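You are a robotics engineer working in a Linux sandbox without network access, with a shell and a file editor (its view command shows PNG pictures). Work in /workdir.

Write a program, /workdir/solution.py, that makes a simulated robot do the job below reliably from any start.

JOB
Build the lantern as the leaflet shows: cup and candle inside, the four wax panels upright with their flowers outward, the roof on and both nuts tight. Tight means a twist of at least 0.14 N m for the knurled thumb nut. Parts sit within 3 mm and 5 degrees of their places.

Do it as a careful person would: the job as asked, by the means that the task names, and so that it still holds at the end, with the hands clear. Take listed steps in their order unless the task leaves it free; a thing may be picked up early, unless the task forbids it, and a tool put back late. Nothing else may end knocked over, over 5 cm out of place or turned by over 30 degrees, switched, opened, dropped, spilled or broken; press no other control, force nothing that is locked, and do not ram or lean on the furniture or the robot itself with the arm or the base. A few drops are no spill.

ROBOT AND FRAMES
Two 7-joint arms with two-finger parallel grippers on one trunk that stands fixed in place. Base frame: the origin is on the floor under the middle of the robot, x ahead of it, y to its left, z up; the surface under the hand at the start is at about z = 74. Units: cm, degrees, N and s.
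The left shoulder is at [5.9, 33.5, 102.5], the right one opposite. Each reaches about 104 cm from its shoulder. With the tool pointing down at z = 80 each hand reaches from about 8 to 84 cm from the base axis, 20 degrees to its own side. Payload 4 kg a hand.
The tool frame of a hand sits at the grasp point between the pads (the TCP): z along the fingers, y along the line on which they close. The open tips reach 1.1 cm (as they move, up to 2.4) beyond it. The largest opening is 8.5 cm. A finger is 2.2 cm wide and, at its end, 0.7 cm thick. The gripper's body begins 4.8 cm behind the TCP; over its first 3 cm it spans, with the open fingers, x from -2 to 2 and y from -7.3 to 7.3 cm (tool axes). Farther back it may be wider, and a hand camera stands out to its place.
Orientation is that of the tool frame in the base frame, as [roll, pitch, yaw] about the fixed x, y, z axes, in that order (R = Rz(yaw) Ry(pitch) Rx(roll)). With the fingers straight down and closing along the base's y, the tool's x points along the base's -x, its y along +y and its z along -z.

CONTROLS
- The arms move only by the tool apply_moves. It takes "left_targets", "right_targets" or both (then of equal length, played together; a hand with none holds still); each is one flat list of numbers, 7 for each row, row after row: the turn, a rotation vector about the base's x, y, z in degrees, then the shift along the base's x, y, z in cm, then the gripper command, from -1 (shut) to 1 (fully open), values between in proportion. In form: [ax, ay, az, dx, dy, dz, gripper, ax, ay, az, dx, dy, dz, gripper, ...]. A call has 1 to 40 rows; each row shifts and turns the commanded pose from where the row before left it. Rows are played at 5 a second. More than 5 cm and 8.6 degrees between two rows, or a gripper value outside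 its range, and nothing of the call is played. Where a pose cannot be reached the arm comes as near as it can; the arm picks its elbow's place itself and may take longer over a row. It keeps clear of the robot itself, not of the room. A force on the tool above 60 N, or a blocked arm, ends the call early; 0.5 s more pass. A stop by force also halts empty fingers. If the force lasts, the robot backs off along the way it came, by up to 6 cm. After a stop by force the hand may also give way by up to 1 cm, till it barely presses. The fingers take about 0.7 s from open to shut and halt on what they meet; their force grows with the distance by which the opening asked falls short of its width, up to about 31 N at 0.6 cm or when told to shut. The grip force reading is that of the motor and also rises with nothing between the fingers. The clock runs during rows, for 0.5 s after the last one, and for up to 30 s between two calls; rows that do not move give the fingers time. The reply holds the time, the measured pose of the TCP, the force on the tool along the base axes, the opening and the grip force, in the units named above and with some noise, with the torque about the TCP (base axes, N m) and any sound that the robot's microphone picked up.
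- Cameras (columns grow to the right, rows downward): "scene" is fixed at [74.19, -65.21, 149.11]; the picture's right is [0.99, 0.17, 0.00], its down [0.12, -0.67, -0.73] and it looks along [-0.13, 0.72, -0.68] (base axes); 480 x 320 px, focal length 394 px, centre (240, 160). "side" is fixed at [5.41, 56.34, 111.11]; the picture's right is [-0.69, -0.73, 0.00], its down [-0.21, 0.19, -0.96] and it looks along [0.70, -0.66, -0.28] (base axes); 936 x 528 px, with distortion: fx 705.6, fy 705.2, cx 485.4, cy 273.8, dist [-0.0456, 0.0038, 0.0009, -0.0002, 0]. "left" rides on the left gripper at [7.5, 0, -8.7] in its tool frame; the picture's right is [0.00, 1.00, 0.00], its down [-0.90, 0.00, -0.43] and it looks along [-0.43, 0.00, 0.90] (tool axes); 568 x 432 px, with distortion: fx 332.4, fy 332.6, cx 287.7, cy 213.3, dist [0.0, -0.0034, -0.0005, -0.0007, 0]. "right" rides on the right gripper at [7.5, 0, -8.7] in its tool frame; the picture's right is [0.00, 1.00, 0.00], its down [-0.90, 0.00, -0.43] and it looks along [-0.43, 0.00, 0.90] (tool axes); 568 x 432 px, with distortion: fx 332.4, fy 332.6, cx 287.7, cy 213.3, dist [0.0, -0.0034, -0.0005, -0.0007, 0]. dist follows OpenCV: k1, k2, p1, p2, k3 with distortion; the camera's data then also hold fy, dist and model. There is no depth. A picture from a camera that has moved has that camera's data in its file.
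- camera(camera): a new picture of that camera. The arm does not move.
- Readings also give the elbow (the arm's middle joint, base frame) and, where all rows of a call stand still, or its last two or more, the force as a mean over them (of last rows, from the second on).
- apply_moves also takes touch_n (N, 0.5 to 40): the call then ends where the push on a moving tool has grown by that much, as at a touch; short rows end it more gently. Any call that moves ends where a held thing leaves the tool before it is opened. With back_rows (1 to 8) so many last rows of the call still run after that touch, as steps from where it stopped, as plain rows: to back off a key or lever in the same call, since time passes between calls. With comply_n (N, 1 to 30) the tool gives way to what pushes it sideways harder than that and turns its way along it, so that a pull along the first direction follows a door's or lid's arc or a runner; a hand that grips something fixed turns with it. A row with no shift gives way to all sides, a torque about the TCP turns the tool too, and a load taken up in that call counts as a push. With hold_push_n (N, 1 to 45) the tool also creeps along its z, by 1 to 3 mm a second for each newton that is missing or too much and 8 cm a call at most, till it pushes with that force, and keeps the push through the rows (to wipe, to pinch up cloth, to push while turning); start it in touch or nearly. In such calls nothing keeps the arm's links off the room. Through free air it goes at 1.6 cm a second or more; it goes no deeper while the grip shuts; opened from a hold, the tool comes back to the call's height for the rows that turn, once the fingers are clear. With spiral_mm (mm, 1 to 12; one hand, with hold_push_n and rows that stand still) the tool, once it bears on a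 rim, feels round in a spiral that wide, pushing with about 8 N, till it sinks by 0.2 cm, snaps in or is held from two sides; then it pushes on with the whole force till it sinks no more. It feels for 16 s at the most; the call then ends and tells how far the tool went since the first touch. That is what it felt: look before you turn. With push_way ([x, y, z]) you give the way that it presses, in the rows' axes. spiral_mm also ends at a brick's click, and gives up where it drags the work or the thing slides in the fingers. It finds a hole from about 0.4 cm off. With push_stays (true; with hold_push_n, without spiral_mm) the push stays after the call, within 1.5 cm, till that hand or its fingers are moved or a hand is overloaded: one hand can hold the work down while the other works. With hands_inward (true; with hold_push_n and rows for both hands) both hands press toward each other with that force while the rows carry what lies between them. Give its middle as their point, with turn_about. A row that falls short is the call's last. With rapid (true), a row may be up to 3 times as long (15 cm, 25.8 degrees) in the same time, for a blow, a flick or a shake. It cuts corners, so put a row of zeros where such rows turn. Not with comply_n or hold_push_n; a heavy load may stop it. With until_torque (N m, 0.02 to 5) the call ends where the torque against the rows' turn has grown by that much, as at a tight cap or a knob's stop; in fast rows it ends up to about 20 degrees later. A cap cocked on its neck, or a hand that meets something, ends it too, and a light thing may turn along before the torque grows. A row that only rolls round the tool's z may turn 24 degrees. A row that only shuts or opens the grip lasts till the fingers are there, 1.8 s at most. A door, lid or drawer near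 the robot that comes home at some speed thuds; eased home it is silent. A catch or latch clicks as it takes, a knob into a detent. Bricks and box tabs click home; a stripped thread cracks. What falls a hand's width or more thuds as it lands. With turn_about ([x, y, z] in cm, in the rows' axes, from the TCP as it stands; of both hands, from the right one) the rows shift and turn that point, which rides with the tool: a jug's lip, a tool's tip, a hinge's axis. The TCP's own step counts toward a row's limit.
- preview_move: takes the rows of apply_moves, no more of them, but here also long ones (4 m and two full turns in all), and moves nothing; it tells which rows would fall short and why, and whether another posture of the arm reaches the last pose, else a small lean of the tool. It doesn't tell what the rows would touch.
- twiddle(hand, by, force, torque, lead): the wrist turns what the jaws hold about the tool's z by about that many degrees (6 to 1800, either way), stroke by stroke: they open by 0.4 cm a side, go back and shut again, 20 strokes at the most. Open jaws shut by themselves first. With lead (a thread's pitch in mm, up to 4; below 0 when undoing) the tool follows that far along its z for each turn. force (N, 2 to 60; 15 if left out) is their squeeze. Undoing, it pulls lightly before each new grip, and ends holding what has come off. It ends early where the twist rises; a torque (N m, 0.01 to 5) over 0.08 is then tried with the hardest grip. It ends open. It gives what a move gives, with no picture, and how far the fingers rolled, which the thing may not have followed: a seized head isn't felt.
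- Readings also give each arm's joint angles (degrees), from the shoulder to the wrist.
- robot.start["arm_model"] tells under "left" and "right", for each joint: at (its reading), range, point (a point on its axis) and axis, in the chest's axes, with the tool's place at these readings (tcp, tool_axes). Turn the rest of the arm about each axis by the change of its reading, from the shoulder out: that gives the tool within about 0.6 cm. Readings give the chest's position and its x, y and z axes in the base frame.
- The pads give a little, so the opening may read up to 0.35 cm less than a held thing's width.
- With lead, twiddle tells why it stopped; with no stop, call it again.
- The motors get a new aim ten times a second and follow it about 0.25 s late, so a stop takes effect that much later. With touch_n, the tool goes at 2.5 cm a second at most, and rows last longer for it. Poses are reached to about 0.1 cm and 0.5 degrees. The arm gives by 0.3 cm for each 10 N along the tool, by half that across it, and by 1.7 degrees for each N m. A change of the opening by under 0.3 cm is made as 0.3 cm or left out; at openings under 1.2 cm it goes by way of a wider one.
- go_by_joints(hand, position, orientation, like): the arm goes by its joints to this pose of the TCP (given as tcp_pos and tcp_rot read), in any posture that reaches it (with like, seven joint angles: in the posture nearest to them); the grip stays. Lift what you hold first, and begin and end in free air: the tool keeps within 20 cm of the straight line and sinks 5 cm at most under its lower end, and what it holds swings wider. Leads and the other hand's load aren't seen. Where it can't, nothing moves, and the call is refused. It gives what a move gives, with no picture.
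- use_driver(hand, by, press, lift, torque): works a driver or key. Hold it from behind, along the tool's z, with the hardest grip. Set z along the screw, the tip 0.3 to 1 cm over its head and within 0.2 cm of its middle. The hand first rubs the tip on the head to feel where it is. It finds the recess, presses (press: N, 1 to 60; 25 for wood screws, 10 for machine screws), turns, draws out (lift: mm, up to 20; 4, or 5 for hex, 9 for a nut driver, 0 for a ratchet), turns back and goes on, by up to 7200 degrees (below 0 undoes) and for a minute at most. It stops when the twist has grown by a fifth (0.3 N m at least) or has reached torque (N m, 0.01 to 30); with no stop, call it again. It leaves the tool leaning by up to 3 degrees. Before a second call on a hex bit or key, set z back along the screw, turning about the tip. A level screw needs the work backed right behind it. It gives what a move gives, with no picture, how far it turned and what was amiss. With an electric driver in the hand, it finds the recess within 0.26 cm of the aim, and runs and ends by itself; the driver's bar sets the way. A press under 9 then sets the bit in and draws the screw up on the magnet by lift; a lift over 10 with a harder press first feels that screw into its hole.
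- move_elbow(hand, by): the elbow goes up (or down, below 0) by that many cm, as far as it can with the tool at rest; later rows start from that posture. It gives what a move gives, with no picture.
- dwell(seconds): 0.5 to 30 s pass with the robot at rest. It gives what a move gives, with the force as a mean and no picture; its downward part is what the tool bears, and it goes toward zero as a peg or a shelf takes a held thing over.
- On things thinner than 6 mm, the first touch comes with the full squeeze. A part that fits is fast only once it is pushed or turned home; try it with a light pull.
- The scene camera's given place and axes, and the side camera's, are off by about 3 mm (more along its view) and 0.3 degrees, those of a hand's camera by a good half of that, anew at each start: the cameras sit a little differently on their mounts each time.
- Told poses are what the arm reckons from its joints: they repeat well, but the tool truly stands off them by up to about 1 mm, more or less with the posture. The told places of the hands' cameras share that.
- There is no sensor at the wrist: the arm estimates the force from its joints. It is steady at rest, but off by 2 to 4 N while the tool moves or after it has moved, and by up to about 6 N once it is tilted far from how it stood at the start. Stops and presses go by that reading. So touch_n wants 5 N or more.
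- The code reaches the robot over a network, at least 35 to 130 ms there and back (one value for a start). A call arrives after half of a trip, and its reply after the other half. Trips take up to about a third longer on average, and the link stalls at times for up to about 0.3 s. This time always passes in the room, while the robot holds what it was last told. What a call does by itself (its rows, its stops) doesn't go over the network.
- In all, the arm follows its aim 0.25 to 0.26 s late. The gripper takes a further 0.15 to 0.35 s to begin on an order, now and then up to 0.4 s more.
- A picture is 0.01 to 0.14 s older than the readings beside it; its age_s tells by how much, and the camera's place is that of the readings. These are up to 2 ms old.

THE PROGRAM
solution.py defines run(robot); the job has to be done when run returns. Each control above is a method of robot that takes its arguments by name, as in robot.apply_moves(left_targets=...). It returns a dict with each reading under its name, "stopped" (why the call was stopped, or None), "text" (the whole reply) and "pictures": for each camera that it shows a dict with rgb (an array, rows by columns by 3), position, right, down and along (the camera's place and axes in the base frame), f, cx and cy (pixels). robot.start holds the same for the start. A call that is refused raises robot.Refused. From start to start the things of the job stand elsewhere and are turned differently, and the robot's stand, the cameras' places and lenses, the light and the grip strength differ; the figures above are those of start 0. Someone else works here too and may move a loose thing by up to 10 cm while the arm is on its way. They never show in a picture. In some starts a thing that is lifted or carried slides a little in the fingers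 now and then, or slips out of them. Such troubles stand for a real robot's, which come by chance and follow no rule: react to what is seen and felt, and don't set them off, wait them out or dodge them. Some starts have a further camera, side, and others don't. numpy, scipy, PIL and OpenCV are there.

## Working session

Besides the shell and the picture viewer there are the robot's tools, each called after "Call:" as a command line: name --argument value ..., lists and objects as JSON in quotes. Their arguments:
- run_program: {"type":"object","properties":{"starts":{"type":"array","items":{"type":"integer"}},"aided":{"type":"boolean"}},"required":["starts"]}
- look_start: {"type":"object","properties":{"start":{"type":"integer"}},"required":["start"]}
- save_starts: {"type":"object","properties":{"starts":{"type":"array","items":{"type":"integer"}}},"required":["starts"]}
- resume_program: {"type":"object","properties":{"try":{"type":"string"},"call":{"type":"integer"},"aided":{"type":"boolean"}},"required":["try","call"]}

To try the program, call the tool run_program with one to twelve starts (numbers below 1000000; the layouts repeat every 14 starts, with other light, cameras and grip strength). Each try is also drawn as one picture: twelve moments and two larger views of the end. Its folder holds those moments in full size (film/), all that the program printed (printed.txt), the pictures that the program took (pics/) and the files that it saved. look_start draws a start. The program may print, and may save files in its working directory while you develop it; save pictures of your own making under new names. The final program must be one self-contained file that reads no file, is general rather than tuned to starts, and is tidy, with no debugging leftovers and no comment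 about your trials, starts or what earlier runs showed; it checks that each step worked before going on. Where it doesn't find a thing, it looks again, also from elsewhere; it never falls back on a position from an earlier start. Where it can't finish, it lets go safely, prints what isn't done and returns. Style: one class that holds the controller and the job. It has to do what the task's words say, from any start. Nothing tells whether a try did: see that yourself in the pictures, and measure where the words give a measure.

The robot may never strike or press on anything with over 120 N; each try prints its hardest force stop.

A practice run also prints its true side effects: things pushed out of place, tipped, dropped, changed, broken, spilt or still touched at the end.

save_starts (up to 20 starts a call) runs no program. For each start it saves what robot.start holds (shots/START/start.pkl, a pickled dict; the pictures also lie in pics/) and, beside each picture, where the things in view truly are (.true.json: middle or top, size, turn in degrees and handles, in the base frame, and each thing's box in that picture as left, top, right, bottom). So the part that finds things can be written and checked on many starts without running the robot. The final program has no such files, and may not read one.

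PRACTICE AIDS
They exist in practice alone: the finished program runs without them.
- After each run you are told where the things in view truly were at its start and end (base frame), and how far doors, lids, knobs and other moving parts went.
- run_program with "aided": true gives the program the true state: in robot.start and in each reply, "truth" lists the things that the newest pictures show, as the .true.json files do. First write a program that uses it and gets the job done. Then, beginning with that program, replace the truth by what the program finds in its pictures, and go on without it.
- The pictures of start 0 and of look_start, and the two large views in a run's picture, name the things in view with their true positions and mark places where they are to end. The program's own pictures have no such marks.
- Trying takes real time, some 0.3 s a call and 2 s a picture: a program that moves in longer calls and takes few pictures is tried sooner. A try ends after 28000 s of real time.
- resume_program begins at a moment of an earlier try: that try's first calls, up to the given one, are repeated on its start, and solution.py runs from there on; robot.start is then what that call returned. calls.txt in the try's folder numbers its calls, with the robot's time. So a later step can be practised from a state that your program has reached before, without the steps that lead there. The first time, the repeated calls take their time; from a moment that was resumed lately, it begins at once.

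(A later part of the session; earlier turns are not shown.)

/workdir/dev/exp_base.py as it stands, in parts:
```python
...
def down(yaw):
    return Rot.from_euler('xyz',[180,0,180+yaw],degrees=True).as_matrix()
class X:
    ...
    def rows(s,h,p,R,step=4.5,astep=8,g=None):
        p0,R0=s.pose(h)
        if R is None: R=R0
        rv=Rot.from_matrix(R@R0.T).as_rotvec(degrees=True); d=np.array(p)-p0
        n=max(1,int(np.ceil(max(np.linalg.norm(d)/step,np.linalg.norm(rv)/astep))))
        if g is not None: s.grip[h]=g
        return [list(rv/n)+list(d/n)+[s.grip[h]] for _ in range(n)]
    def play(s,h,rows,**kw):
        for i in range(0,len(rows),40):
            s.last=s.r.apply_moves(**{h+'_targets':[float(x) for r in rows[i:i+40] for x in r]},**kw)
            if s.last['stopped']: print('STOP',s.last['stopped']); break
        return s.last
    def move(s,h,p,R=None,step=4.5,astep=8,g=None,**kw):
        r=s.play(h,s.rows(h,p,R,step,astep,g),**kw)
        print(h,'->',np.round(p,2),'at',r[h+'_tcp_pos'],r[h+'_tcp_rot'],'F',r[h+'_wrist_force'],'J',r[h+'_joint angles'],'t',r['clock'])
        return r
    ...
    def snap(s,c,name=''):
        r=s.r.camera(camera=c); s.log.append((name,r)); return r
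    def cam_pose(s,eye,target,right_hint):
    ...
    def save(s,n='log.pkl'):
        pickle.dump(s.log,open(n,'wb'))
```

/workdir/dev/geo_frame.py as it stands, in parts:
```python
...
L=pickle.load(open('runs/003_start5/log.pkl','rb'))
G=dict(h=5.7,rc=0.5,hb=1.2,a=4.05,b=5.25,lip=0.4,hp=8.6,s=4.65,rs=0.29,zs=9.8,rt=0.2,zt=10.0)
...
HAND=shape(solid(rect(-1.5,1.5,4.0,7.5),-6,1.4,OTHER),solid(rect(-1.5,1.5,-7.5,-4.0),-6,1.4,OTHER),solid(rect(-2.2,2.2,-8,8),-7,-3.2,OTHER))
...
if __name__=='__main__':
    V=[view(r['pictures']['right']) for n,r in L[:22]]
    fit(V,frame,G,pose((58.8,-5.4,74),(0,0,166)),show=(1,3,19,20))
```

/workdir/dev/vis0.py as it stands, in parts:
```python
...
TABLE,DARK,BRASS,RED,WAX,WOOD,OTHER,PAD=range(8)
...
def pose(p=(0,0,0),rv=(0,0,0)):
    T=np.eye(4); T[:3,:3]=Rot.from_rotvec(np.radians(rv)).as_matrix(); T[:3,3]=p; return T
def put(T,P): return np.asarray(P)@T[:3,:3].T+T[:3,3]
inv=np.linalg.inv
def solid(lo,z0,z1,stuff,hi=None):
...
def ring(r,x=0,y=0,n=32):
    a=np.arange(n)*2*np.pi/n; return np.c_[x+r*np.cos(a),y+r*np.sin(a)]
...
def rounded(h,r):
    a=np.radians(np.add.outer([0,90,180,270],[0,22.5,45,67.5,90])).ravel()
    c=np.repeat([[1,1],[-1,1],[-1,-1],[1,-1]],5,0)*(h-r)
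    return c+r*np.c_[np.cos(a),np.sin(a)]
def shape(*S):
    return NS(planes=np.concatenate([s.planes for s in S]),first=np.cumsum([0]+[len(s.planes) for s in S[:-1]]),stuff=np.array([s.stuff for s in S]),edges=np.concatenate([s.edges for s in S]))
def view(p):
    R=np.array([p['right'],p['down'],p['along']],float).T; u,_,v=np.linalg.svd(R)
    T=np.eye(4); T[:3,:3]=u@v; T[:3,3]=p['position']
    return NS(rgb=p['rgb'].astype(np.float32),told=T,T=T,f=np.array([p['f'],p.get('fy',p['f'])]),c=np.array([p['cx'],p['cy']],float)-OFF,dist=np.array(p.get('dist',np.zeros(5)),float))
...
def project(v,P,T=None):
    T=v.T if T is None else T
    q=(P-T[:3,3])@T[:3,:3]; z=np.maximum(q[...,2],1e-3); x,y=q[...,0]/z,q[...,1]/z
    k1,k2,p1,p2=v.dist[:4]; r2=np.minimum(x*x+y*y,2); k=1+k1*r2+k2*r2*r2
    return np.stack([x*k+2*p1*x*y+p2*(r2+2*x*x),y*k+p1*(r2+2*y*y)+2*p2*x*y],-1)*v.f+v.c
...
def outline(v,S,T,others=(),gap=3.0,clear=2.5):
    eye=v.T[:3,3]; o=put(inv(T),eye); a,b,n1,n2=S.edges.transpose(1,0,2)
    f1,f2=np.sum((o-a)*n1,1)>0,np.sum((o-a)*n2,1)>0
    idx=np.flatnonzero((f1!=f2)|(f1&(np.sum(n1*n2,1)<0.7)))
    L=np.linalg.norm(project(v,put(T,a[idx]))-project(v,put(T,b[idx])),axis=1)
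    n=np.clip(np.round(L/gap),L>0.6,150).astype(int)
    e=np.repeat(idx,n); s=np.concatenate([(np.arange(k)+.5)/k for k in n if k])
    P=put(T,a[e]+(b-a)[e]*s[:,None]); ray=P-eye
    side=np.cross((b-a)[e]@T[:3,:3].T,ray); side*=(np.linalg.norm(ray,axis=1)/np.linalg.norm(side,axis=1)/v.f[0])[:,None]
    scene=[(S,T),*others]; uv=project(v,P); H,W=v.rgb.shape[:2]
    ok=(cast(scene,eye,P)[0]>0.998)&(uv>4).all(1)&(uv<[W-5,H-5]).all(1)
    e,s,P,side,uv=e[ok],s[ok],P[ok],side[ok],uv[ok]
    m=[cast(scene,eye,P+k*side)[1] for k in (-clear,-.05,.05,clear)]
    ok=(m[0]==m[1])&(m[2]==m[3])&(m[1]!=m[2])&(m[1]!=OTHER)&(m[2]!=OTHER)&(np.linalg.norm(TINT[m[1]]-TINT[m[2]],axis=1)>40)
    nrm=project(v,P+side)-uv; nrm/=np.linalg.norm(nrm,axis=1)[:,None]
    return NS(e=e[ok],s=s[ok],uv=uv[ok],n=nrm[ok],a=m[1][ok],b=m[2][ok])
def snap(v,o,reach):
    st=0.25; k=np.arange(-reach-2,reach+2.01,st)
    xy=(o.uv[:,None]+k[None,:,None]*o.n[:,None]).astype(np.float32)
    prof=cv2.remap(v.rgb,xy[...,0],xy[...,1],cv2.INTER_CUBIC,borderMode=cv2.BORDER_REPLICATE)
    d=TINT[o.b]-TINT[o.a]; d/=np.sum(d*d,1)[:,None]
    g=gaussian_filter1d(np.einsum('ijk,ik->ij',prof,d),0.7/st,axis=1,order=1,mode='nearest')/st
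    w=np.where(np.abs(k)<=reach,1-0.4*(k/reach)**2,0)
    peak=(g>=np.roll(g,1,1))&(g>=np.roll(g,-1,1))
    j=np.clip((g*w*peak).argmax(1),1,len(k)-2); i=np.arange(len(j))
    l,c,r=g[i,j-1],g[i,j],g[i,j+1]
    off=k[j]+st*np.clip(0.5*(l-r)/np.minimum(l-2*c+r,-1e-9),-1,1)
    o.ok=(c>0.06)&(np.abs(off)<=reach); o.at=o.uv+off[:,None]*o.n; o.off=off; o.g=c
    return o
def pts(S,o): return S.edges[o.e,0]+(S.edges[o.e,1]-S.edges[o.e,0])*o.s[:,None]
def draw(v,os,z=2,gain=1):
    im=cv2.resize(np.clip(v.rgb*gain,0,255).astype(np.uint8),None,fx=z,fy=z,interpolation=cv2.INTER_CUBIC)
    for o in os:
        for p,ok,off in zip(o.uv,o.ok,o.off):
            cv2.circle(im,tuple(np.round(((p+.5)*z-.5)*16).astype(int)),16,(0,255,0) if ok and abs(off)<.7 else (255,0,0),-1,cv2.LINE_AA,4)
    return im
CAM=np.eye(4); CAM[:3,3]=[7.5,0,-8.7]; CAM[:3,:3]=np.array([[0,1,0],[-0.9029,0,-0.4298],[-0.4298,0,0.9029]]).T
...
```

View /tmp/a.png

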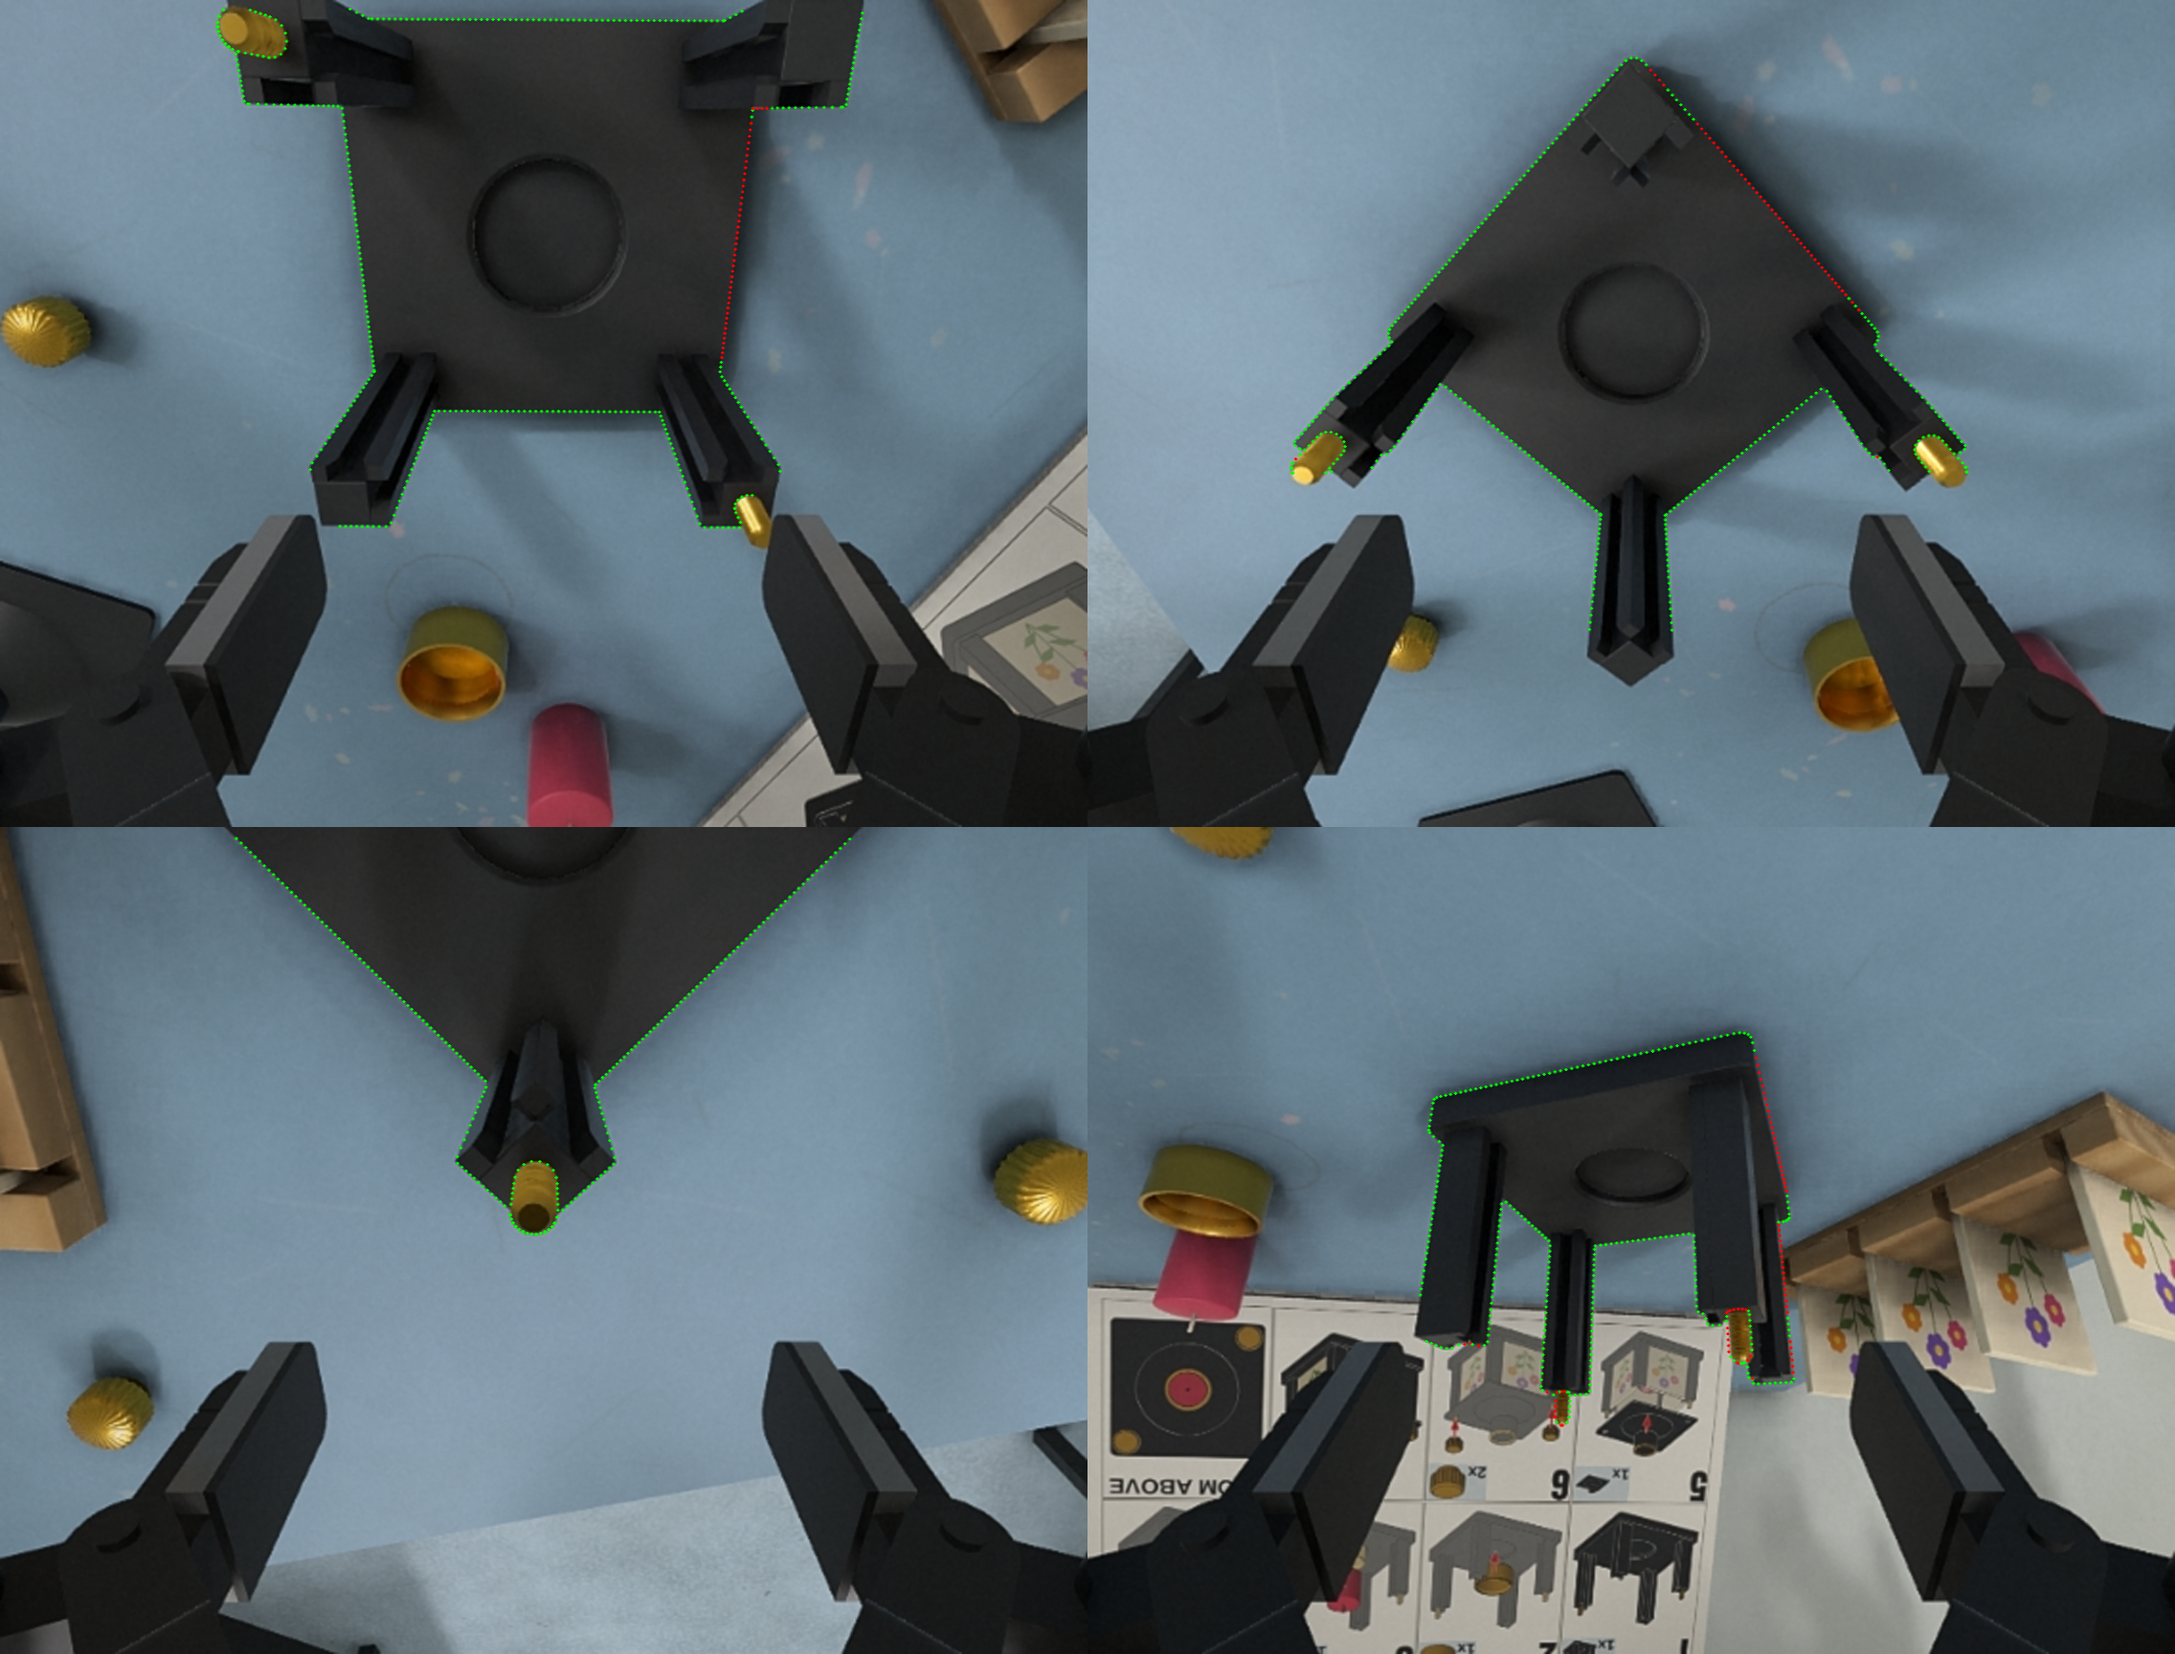

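```bash
cd /workdir; cat > dev/geo_rest.py <<'E'
import sys; sys.path.insert(0,'dev'); sys.argv=['x','0.5']
import geo_frame as gf
from geo_frame import *
def fit2(V,build,G,X0,D,iters=(6,4,3,2,2),free=(0,1,3),others=lambda v:[(HAND,v.told@inv(CAM))],pw=.3):
    keys=list(G); x=np.zeros(4+len(keys))
    def un(x):
        g={k:G[k]+d for k,d in zip(keys,x[4:])}; return X0@pose(x[:3],(0,0,x[3])),g
    for it,reach in enumerate(iters):
        X,g=un(x); S=build(g); O=[]
        for v in V: v.T=v.told@D; O.append(snap(v,outline(v,S,X,others(v)),reach))
        def res(x):
            X,g=un(x); S=build(g)
            return np.concatenate([np.sum((project(v,put(X,pts(S,o)))-o.at)*o.n,1)[o.ok] for v,o in zip(V,O)]+[x[4:]/(.03 if it<1 else pw),x[:4]*[0.1 if i in free else 1000 for i in range(4)]])
        s=least_squares(res,x,loss='soft_l1',f_scale=0.3,max_nfev=8); x=s.x
    X,g=un(x); print('n',len(s.fun),'med',np.median(np.abs(s.fun)).round(3),X[:3,3].round(3),x[3].round(2),{k:round(float(v),3) for k,v in g.items()})
    return O
D=pose([0.13,-0.142,-0.096],[0.164,-0.035,0.012]); Z=74.159
W=lambda I:[view(L[i][1]['pictures']['right']) for i in I]
def crop(v,o,z=4,s=130):
    c=np.clip(o.uv.mean(0),s/2,np.array([568,432])-s/2); im=draw(v,[o],z); x,y=((c-s/2)*z).astype(int); return cv2.resize(im[y:y+s*z,x:x+s*z],(500,500))
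ims=[]
def roof(g):
    g=NS(**g); return shape(solid(rounded(g.h,g.rc),0,g.t,DARK),solid(ring(3.6),g.t,1.8,DARK,ring(g.r)),solid(ring(g.r),1.8,g.z0,DARK),solid(ring(g.rr),g.z0,g.z1,BRASS),solid(ring(g.ri),g.z0,g.z1+.001,DARK),
      *[solid(ring(g.rh,k*g.s,k*g.s,16),g.t-.01,g.t+.001,TABLE) for k in (1,-1)])
V=W(range(22,31)); O=fit2(V,roof,dict(h=5.8,rc=.5,t=.3,r=1.6,z0=4.35,z1=4.6,rr=1.7,ri=1.35,rh=.38,s=4.6),pose((70.9,-33.4,Z),(0,0,-38)),D); ims+=[crop(V[3],O[3],2,330),crop(V[8],O[8],4,130)]
def cup(g):
    g=NS(**g); return shape(solid(ring(g.r),0,g.h,BRASS))
V=W([31,14,15,16,20,21,2]); O=fit2(V,cup,dict(r=2.2,h=2.2),pose((74.8,-13.4,Z)),D); ims+=[crop(V[0],O[0])]
def nut(g):
    g=NS(**g); return shape(solid(ring(g.r0),0,g.z0,BRASS),solid(ring(g.r),g.z0,g.z1,BRASS),solid(ring(g.r),g.z1,g.h,BRASS,ring(g.rt)))
V=W([32,14,15,16,17,18,19,1,21,20,4,5]); O=fit2(V,nut,dict(r0=.65,z0=.4,r=1.02,z1=1.55,h=1.7,rt=.9),pose((57.7,-21.9,Z)),D,pw=.05); ims+=[crop(V[0],O[0],6,80),crop(V[5],O[5],6,80)]
def candle(g):
    g=NS(**g); return shape(solid(ring(g.r),0,g.h,RED))
V=W([31,0,1,14,20,30]); O=fit2(V,candle,dict(r=1.8,h=4.6),pose((81.3,-10,Z)),D); ims+=[crop(V[4],O[4])]
for i,(x,y) in [(32,(70,260)),(33,(220,240))]:
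    ims.append(cv2.resize(np.clip(W([i])[0].rgb[y:y+125,x:x+125]*2,0,255).astype(np.uint8),(500,500),interpolation=cv2.INTER_CUBIC))
Image.fromarray(np.vstack([np.hstack(ims[:4]),np.hstack(ims[4:])])).save('/tmp/a.png')
E
time python3 dev/geo_rest.py
```

```text
n 3774 med 0.267 [ 71.005 -33.43   74.159] -0.15 {'h': 5.796, 'rc': 0.494, 't': 0.12, 'r': 1.687, 'z0': 4.48, 'z1': 4.504, 'rr': 1.755, 'ri': 1.449, 'rh': 0.33, 's': 4.563}
n 300 med 0.777 [ 74.777 -13.555  74.159] 16.24 {'r': 2.101, 'h': 2.264}
n 437 med 0.272 [ 57.806 -22.006  74.159] -3.22 {'r0': 0.65, 'z0': 0.381, 'r': 1.066, 'z1': 1.306, 'h': 1.579, 'rt': 0.808}Traceback (most recent call last):
  File "/workdir/dev/geo_rest.py", line 34, in <module>
    V=W([31,0,1,14,20,30]); O=fit2(V,candle,dict(r=1.8,h=4.6),pose((81.3,-10,Z)),D); ims+=[crop(V[4],O[4])]
                              ~~~~^^^^^^^^^^^^^^^^^^^^^^^^^^^^^^^^^^^^^^^^^^^^^^^^^
  File "/workdir/dev/geo_rest.py", line 10, in fit2
    for v in V: v.T=v.told@D; O.append(snap(v,outline(v,S,X,others(v)),reach))
                                       ~~~~^^^^^^^^^^^^^^^^^^^^^^^^^^^^^^^^^^
  File "/workdir/dev/vis0.py", line 70, in snap
    prof=cv2.remap(v.rgb,xy[...,0],xy[...,1],cv2.INTER_CUBIC,borderMode=cv2.BORDER_REPLICATE)
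cv2.error: OpenCV(4.12.0) /io/opencv/modules/imgproc/src/imgwarp.cpp:1703: error: (-215:Assertion failed) !_map1.empty() in function 'remap'


real	0m2.263s
user	0m3.237s
sys	0m0.210s
```

View /tmp/a.png

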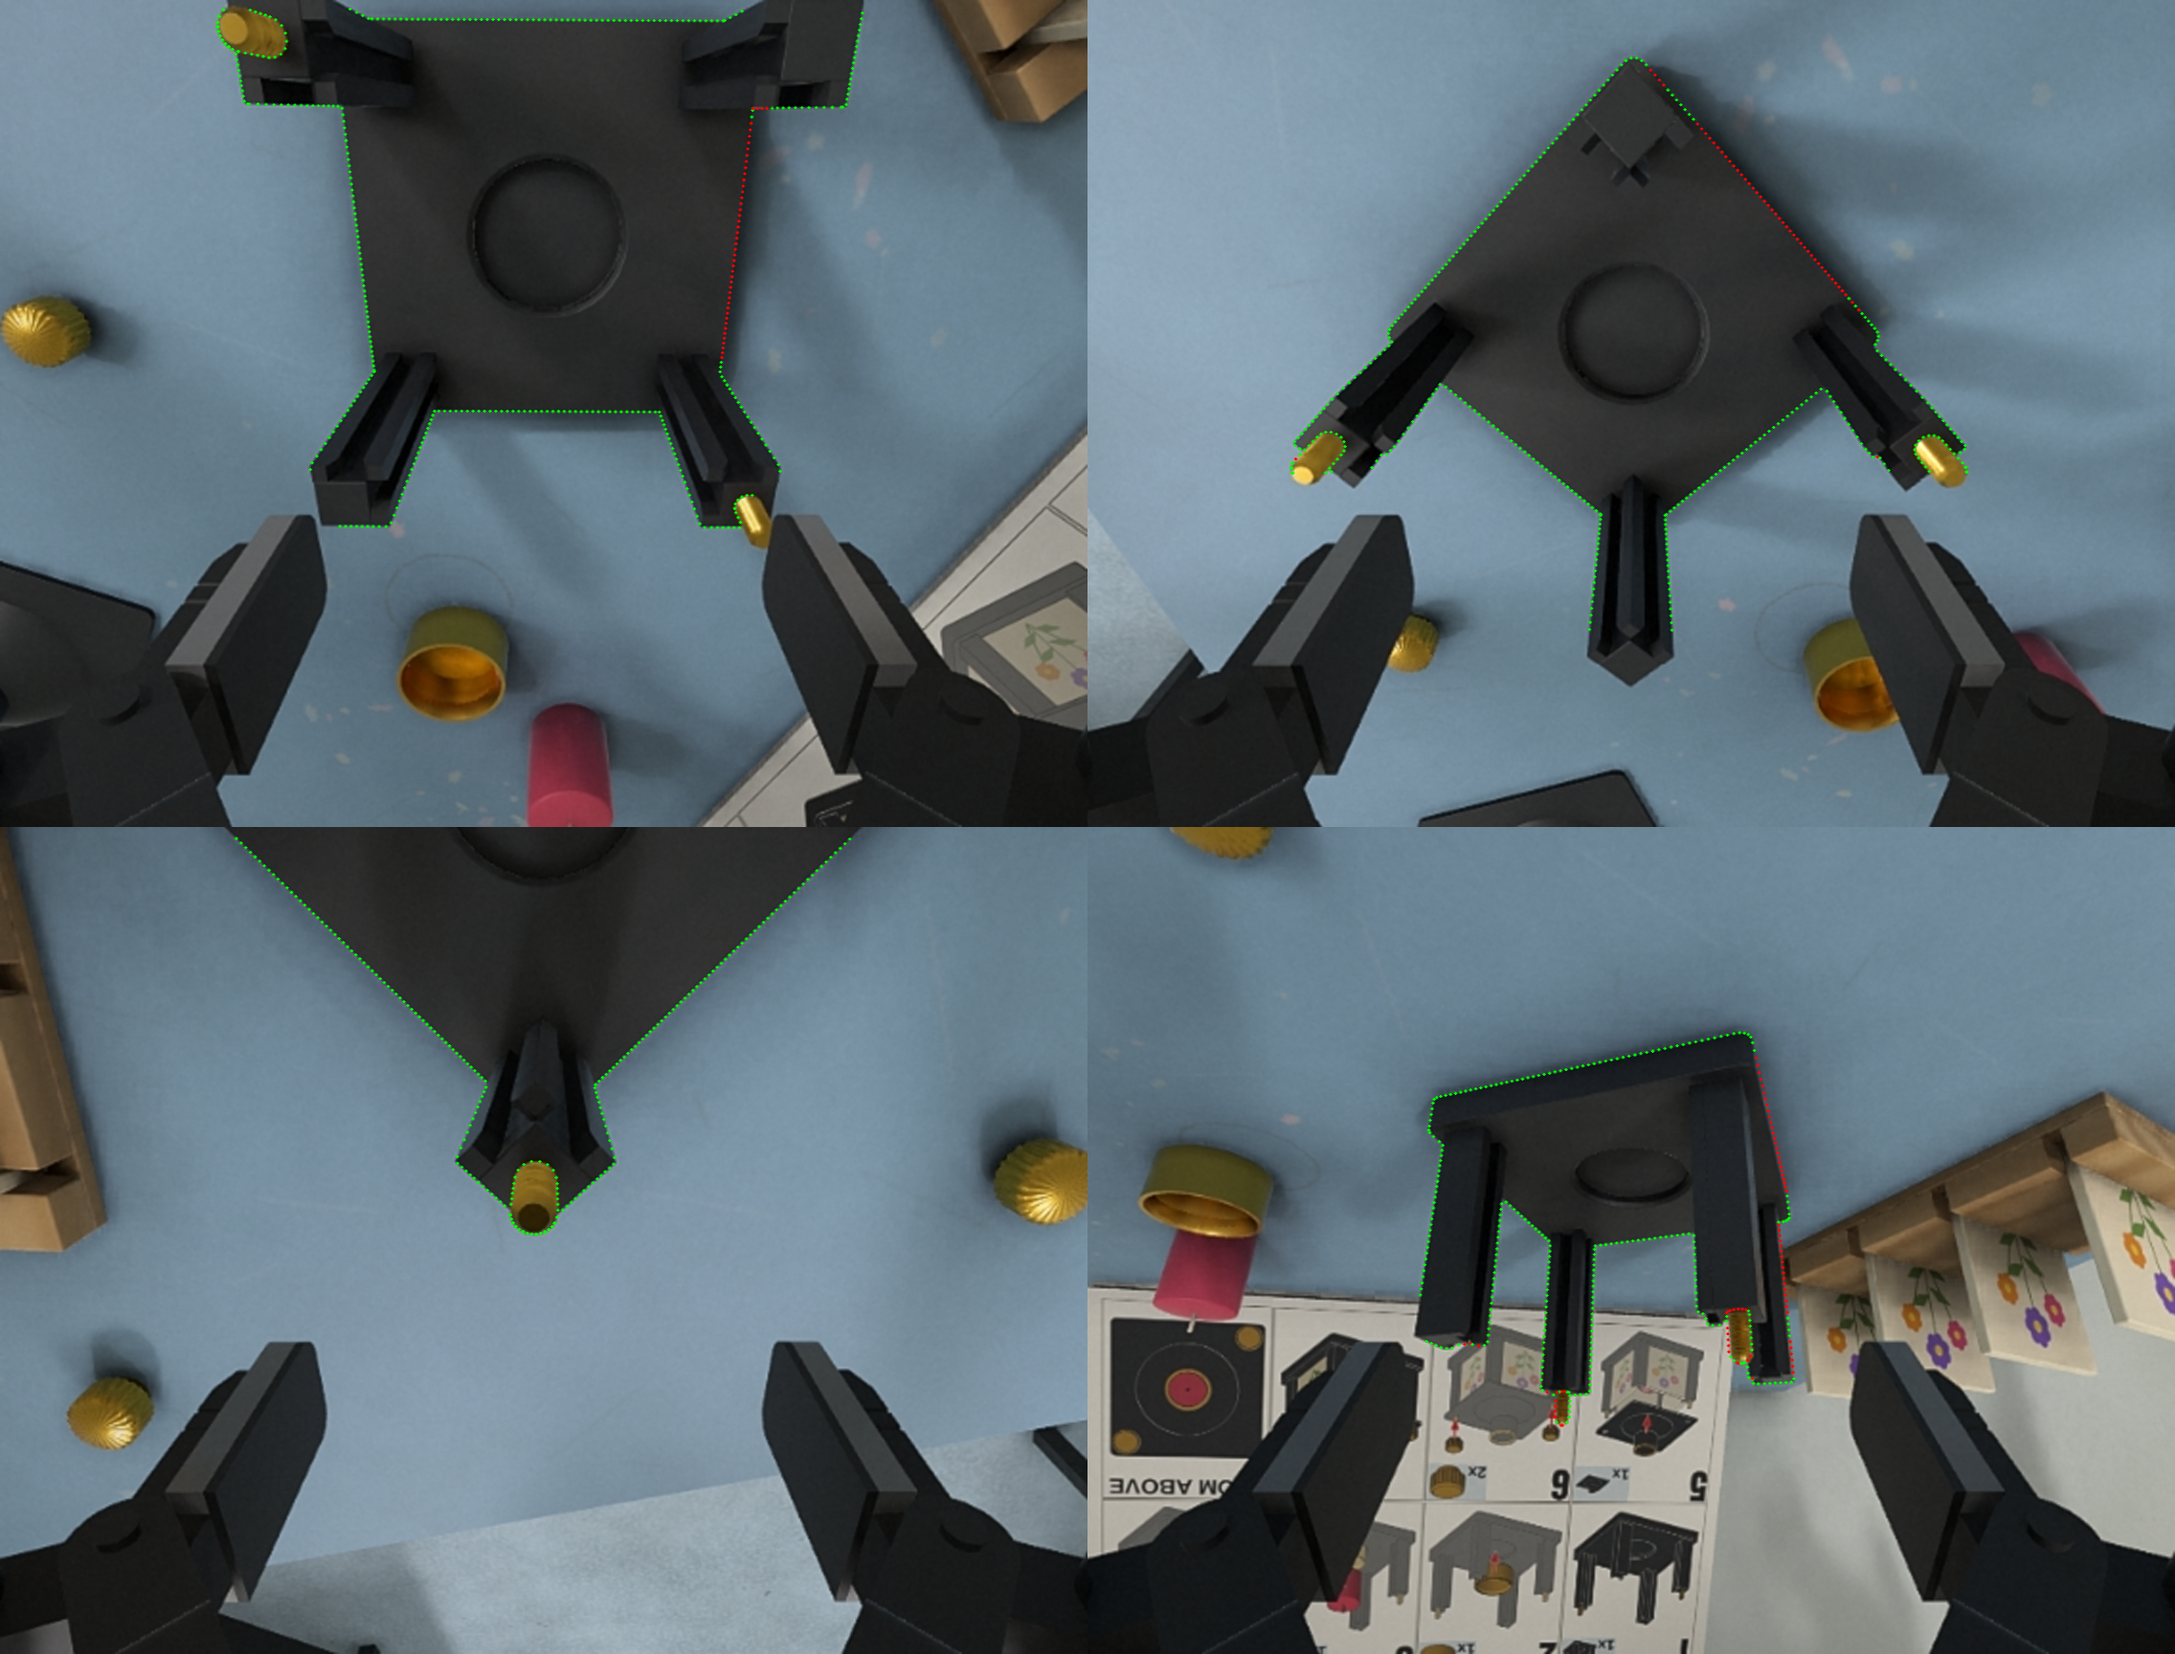

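```bash
cd /workdir; python3 - <<'E'
s=open('dev/vis0.py').read()
s=s.replace("def snap(v,o,reach):\n","def snap(v,o,reach):\n    if not len(o.uv): o.ok=np.zeros(0,bool); o.at=o.uv; o.off=np.zeros(0); return o\n")
s=s.replace("s=np.concatenate([(np.arange(k)+.5)/k for k in n if k])","s=np.concatenate([(np.arange(k)+.5)/k for k in n if k]+[np.zeros(0)])")
open('dev/vis0.py','w').write(s)
s=open('dev/geo_rest.py').read()
s=s.replace("free=(0,1,3)","free=(0,1,2,3)").replace("np.hstack(ims[4:])])).save","np.hstack(ims[4:])])).resize((1600,800)).save")
s=s.replace("pose((74.8,-13.4,Z)),D)","pose((74.8,-13.4,Z)),D,pw=.02)").replace("pw=.05","pw=.02")
open('dev/geo_rest.py','w').write(s)
E
python3 dev/geo_rest.py
```

```text
n 3761 med 0.258 [ 71.005 -33.43   73.978] -0.16 {'h': 5.794, 'rc': 0.487, 't': 0.304, 'r': 1.688, 'z0': 4.651, 'z1': 4.685, 'rr': 1.754, 'ri': 1.449, 'rh': 0.329, 's': 4.562}
n 316 med 0.506 [ 74.915 -13.57   73.965] 10.21 {'r': 2.125, 'h': 2.196}
n 452 med 0.301 [ 57.806 -22.007  73.924] -4.71 {'r0': 0.69, 'z0': 0.614, 'r': 1.063, 'z1': 1.546, 'h': 1.7, 'rt': 0.9}
n 134 med 0.338 [ 81.336 -10.155  74.088] 9.05 {'r': 1.76, 'h': 4.158}
```

View /tmp/a.png

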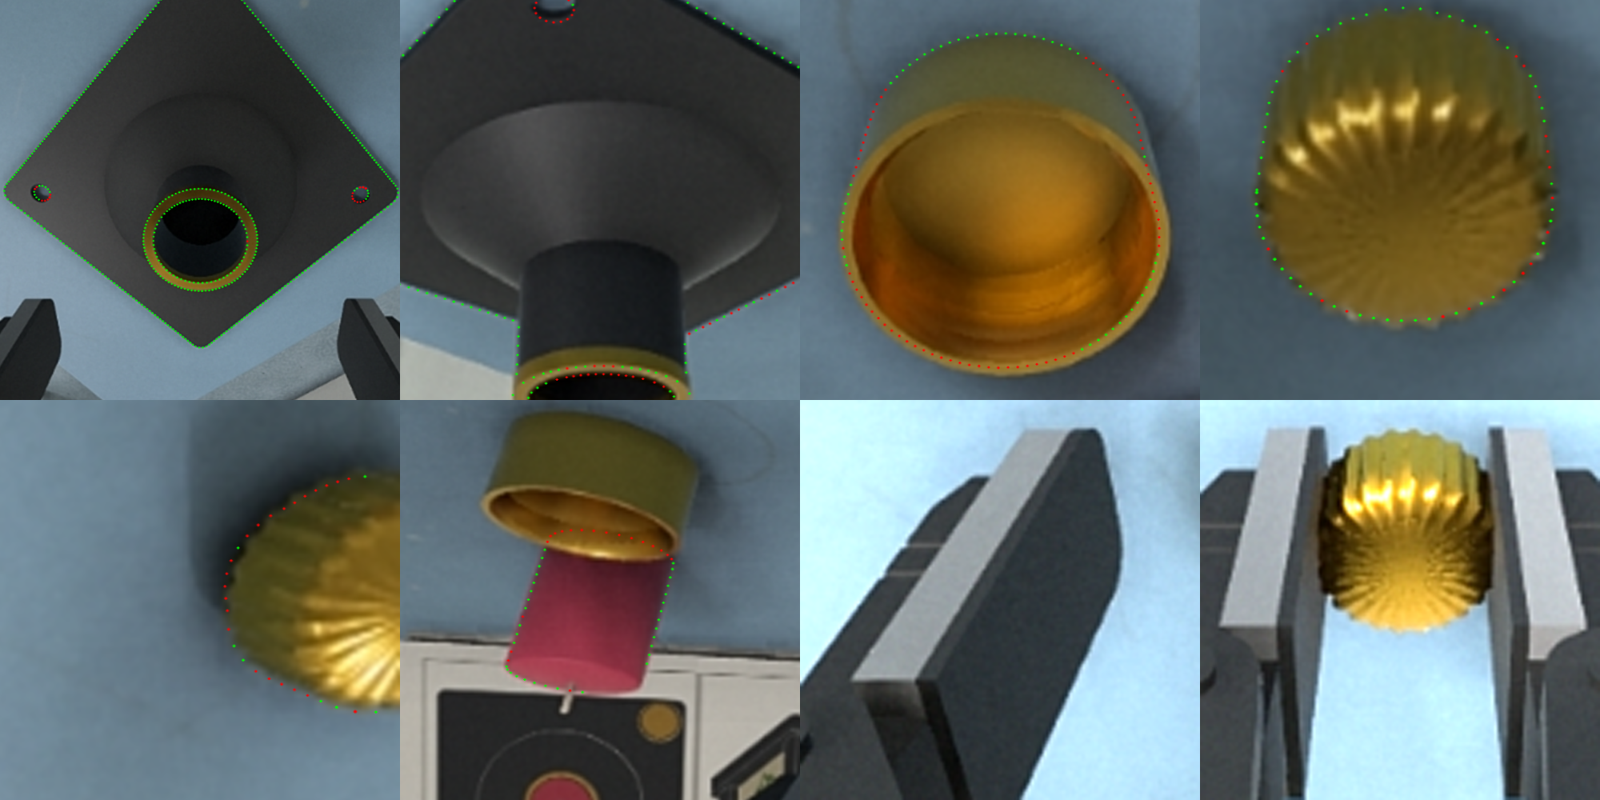

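```bash
cd /workdir
sed -i 's/r=s.r.camera(camera=c); s.log.append((name,r))/r=s.r.camera(camera=c); s.log.append((name,{**s.last,**r}))/' dev/exp_base.py
cat dev/exp_base.py > solution.py; cat >> solution.py <<'E'
def turn_to(x,h,p,yaw,cur):
    p0,R0=x.pose(h); d=np.array(p)-p0; a=yaw-cur
    n=max(1,int(np.ceil(max(np.linalg.norm(d)/4.5,abs(a)/8))))
    x.play(h,[[0,0,a/n]+list(d/n)+[x.grip[h]]]*n)
    x.play(h,x.rows(h,p,down(yaw)))
    return yaw
def e(a): return np.array([np.cos(np.radians(a)),np.sin(np.radians(a)),0])
def err(x,h,p,R,tag):
    q,Q=x.pose(h); print(tag,np.round(q-p,2),np.round(Rot.from_matrix(Q@R.T).as_rotvec(degrees=True),2),x.last[h+'_wrist_force'],x.last['clock'])
def grip(x,h,g):
    x.grip[h]=g; r=x.play(h,[[0,0,0,0,0,0,g]]); print('grip',g,r[h+'_gripper_width'],r[h+'_gripper_force'])
def run(robot):
    x=X(robot); h='left'
    F=np.array([58.8,-5.4,74]); fy=166
    x.move('right',[38,-36,106],down(-20))
    P=np.array([46.4,7.4,74.6]); yaw=118
    cur=turn_to(x,h,P+[0,0,20],yaw,0); x.snap(h,'open'); grip(x,h,-0.4); x.snap(h,'part')
    R=down(yaw); p=P+[0,0,12]
    for i in range(4): x.play(h,x.rows(h,p,R)); err(x,h,p,R,'corr')
    x.play(h,[[0]*6+[x.grip[h]]]*5); err(x,h,p,R,'still')
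    for i in range(4):
        p=p-[0,0,.5]; x.play(h,[[0,0,0,0,0,-.5,x.grip[h]]]); err(x,h,p,R,'step')
    for i in range(3):
        p=p+[.03,0,0]; x.play(h,[[0,0,0,.03,0,0,x.grip[h]]]); err(x,h,p,R,'tiny')
    p=P+[0,0,7.6]
    for i in range(3): x.play(h,x.rows(h,p,R,step=1)); err(x,h,p,R,'corr')
    grip(x,h,-1); x.snap(h,'gripped'); err(x,h,p,R,'gripped')
    for i in range(2): x.play(h,[[0,0,0,0,0,.5,-1]]*4); err(x,h,p+[0,0,2*(i+1)],R,'lift')
    x.move(h,P+[0,0,20],R); x.snap(h,'held')
    yaw=166; q=F+e(166+90)*4.6+[0,0,17.6]
    cur=turn_to(x,h,q+[0,0,2.4],yaw,cur); R=down(yaw)
    for i in range(3): x.play(h,x.rows(h,q,R,step=1)); err(x,h,q,R,'corr')
    x.snap(h,'over')
    for i in range(3):
        q=q-[0,0,.4]; x.play(h,x.rows(h,q,R,step=1)); err(x,h,q,R,'corr')
    x.snap(h,'over2')
    for i in range(8):
        q=q-[0,0,1]; r=x.play(h,x.rows(h,q,R,step=.25),touch_n=6); err(x,h,q,R,'ins')
        if r['stopped']: print(r['text']); break
    x.snap(h,'in')
    grip(x,h,-0.6); x.move(h,x.pose(h)[0]+[0,0,12],R); x.snap(h,'after')
    grip(x,h,-1); x.snap(h,'shut'); grip(x,h,0); x.snap(h,'half'); grip(x,h,-0.2)
    # frame by a post
    q=F+e(166)*4.4+e(166-90)*4.4+[0,0,12]
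    x.move(h,q,R); x.move(h,q-[0,0,3.8],R,step=1); grip(x,h,-1)
    r=robot.dwell(seconds=1); print(r[h+'_wrist_force'],r[h+'_ft_torque'])
    x.play(h,[[0,0,0,0,0,.3,-1]]*5); r=robot.dwell(seconds=1); print(r[h+'_wrist_force'],r[h+'_ft_torque']); x.snap(h,'frame_up'); x.snap('side','frame_up')
    x.play(h,[[0,0,-4,-.5,-.5,0,-1]]*10); x.snap(h,'frame_up2')
    r=x.play(h,[[0,0,0,0,0,-.25,-1]]*8,touch_n=6); print(r['text'])
    grip(x,h,-0.2); x.move(h,x.pose(h)[0]+[0,0,10],None); x.snap(h,'end')
    x.save()
E
```

```text
(no output)
```

Call:
run_program --starts '[5]' --aided true

```text
start 5: the program ran to its end; ended at 70 s after 68 calls; force stops 0; side effects: none; picture: runs/004_start5/film.png
truly, at the start (base frame, cm): lantern frame middle [58.8, -5.4, 79.0], turned 166.0 degrees; candle cup middle [74.8, -13.4, 75.1], turned -21.0 degrees; votive candle middle [81.3, -10.0, 76.7], turned 125.0 degrees; flower wax panel middle [42.1, 5.1, 78.2], turned -62.0 degrees; flower wax panel middle [46.4, 7.4, 78.2], turned -62.0 degrees; flower wax panel middle [50.6, 9.6, 78.2], turned -62.0 degrees; flower wax panel middle [54.9, 11.8, 78.2], turned -62.0 degrees; lantern roof middle [70.9, -33.4, 76.3], turned -38.0 degrees; knurled thumb nut middle [57.7, -21.9, 74.8], turned 84.0 degrees; knurled thumb nut middle [36.5, -2.3, 74.8], turned 171.0 degrees; slotted panel block middle [48.5, 8.5, 75.0], turned -62.0 degrees; lantern leaflet middle [86.3, 10.6, 87.3], turned -41.0 degrees
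truly, at the end (base frame, cm): lantern frame middle [49.1, -10.2, 79.0], turned 125.0 degrees; candle cup middle [74.8, -13.4, 75.1], turned -21.0 degrees; votive candle middle [81.3, -10.0, 76.7], turned 125.0 degrees; flower wax panel middle [42.1, 5.1, 78.2], turned -62.0 degrees; flower wax panel middle [45.5, -12.7, 79.0], turned -55.0 degrees; flower wax panel middle [50.6, 9.6, 78.2], turned -62.0 degrees; flower wax panel middle [54.9, 11.8, 78.2], turned -62.0 degrees; lantern roof middle [70.9, -33.4, 76.3], turned -38.0 degrees; knurled thumb nut middle [57.7, -21.9, 74.8], turned 84.0 degrees; knurled thumb nut middle [36.5, -2.3, 74.8], turned 171.0 degrees; slotted panel block middle [48.5, 8.5, 75.0], turned -62.0 degrees; lantern leaflet middle [86.3, 10.6, 87.3], turned -41.0 degrees
]
right_tcp_pos: [37.9, -36.03, 106.03]
right_tcp_rot: [180.0, 0.1, 160.0]
right_wrist_force: [-0.7, 0.2, 1.1]
right_ft_torque: [0.13, -0.13, 0.05]
right_gripper_width: 8.52
right_gripper_force: 0.0
right_joint angles: [-47.7, 4.4, -44.9, 100.7, 3.2, 76.1, 162.1]
right_elbow: [7.3, -35.5, 144.49]
left joints allow a turn about the tool's z of: [220.0, -160.0]
chest position: [0.0, -0.01, 102.49]
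chest axes: [[1.0, 0.0, 0.0], [0.0, 1.0, 0.0], [0.0, 0.0, 1.0]]
stopped in row 4 (left hand): the force on the tool changed by as much as was asked; the commanded pose now lies on the row's line, as far along as the tool got
grip -0.6 1.68 0.0
left -> [57.71 -9.85 95.  ] at [57.74, -9.84, 94.97] [-180.0, 0.0, -13.9] F [-0.8, 0.5, -0.6] J [39.0, 58.3, -2.0, 29.4, 1.6, 92.3, -26.1] t 48.7
grip -1 0.0 25.7
grip 0 4.24 0.0
grip -0.2 3.44 0.1
left -> [ 5.56e+01 -7.00e-02  8.60e+01] at [55.6, -0.07, 86.0] [-180.0, 0.0, -14.4] F [-1.0, 0.0, 0.9] J [32.1, 48.2, -2.9, 67.5, 2.4, 64.3, -20.7] t 54.1
left -> [ 5.56e+01 -7.00e-02  8.22e+01] at [55.59, -0.11, 82.18] [180.0, 0.0, -14.0] F [-0.6, 0.2, 1.0] J [32.3, 50.8, -2.6, 69.8, 2.4, 59.5, -21.2] t 55.5
grip -1 1.6 32.4
[-0.8, -2.4, 1.1] [-0.03, 0.02, 0.4]
[0.4, 2.6, -7.8] [0.39, 0.43, -0.04]
STOP stopped in row 3 (left hand): the force on the tool changed by as much as was asked; the commanded pose now lies on the row's line, as far along as the tool got
clock: 66.7
left_tcp_pos: [50.7, -5.06, 83.7]
left_tcp_rot: [179.8, 0.0, -54.1]
left_wrist_force: [-1.3, 1.1, -7.4]
left_ft_torque: [0.06, 0.08, -0.14]
left_gripper_width: 1.6
left_gripper_force: 32.3
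left_joint angles: [33.9, 49.4, -12.4, 71.1, 10.6, 60.6, 6.8]
left_elbow: [32.69, 15.7, 129.99]
right_tcp_pos: [37.92, -36.02, 106.02]
right_tcp_rot: [180.0, 0.1, 160.0]
right_wrist_force: [-1.1, -0.5, 0.2]
right_ft_torque: [0.23, -0.23, 0.05]
right_gripper_width: 8.52
right_gripper_force: 0.1
right_joint angles: [-47.6, 4.4, -44.9, 100.7, 3.2, 76.1, 162.1]
right_elbow: [7.3, -35.49, 144.52]
left joints allow a turn about the tool's z of: [200.0, -220.0]
chest position: [0.01, -0.01, 102.49]
chest axes: [[1.0, 0.0, -0.0001], [0.0, 1.0, 0.0], [0.0001, 0.0, 1.0]]
stopped in row 3 (left hand): the force on the tool changed by as much as was asked; the commanded pose now lies on the row's line, as far along as the tool got
grip -0.2 3.36 0.0
left -> [50.55 -5.14 93.49] at [50.6, -5.07, 93.54] [179.9, 0.0, -53.7] F [-0.7, 0.7, 1.0] J [34.1, 43.5, -13.1, 63.4, 9.2, 74.0, 7.4] t 69.9
```

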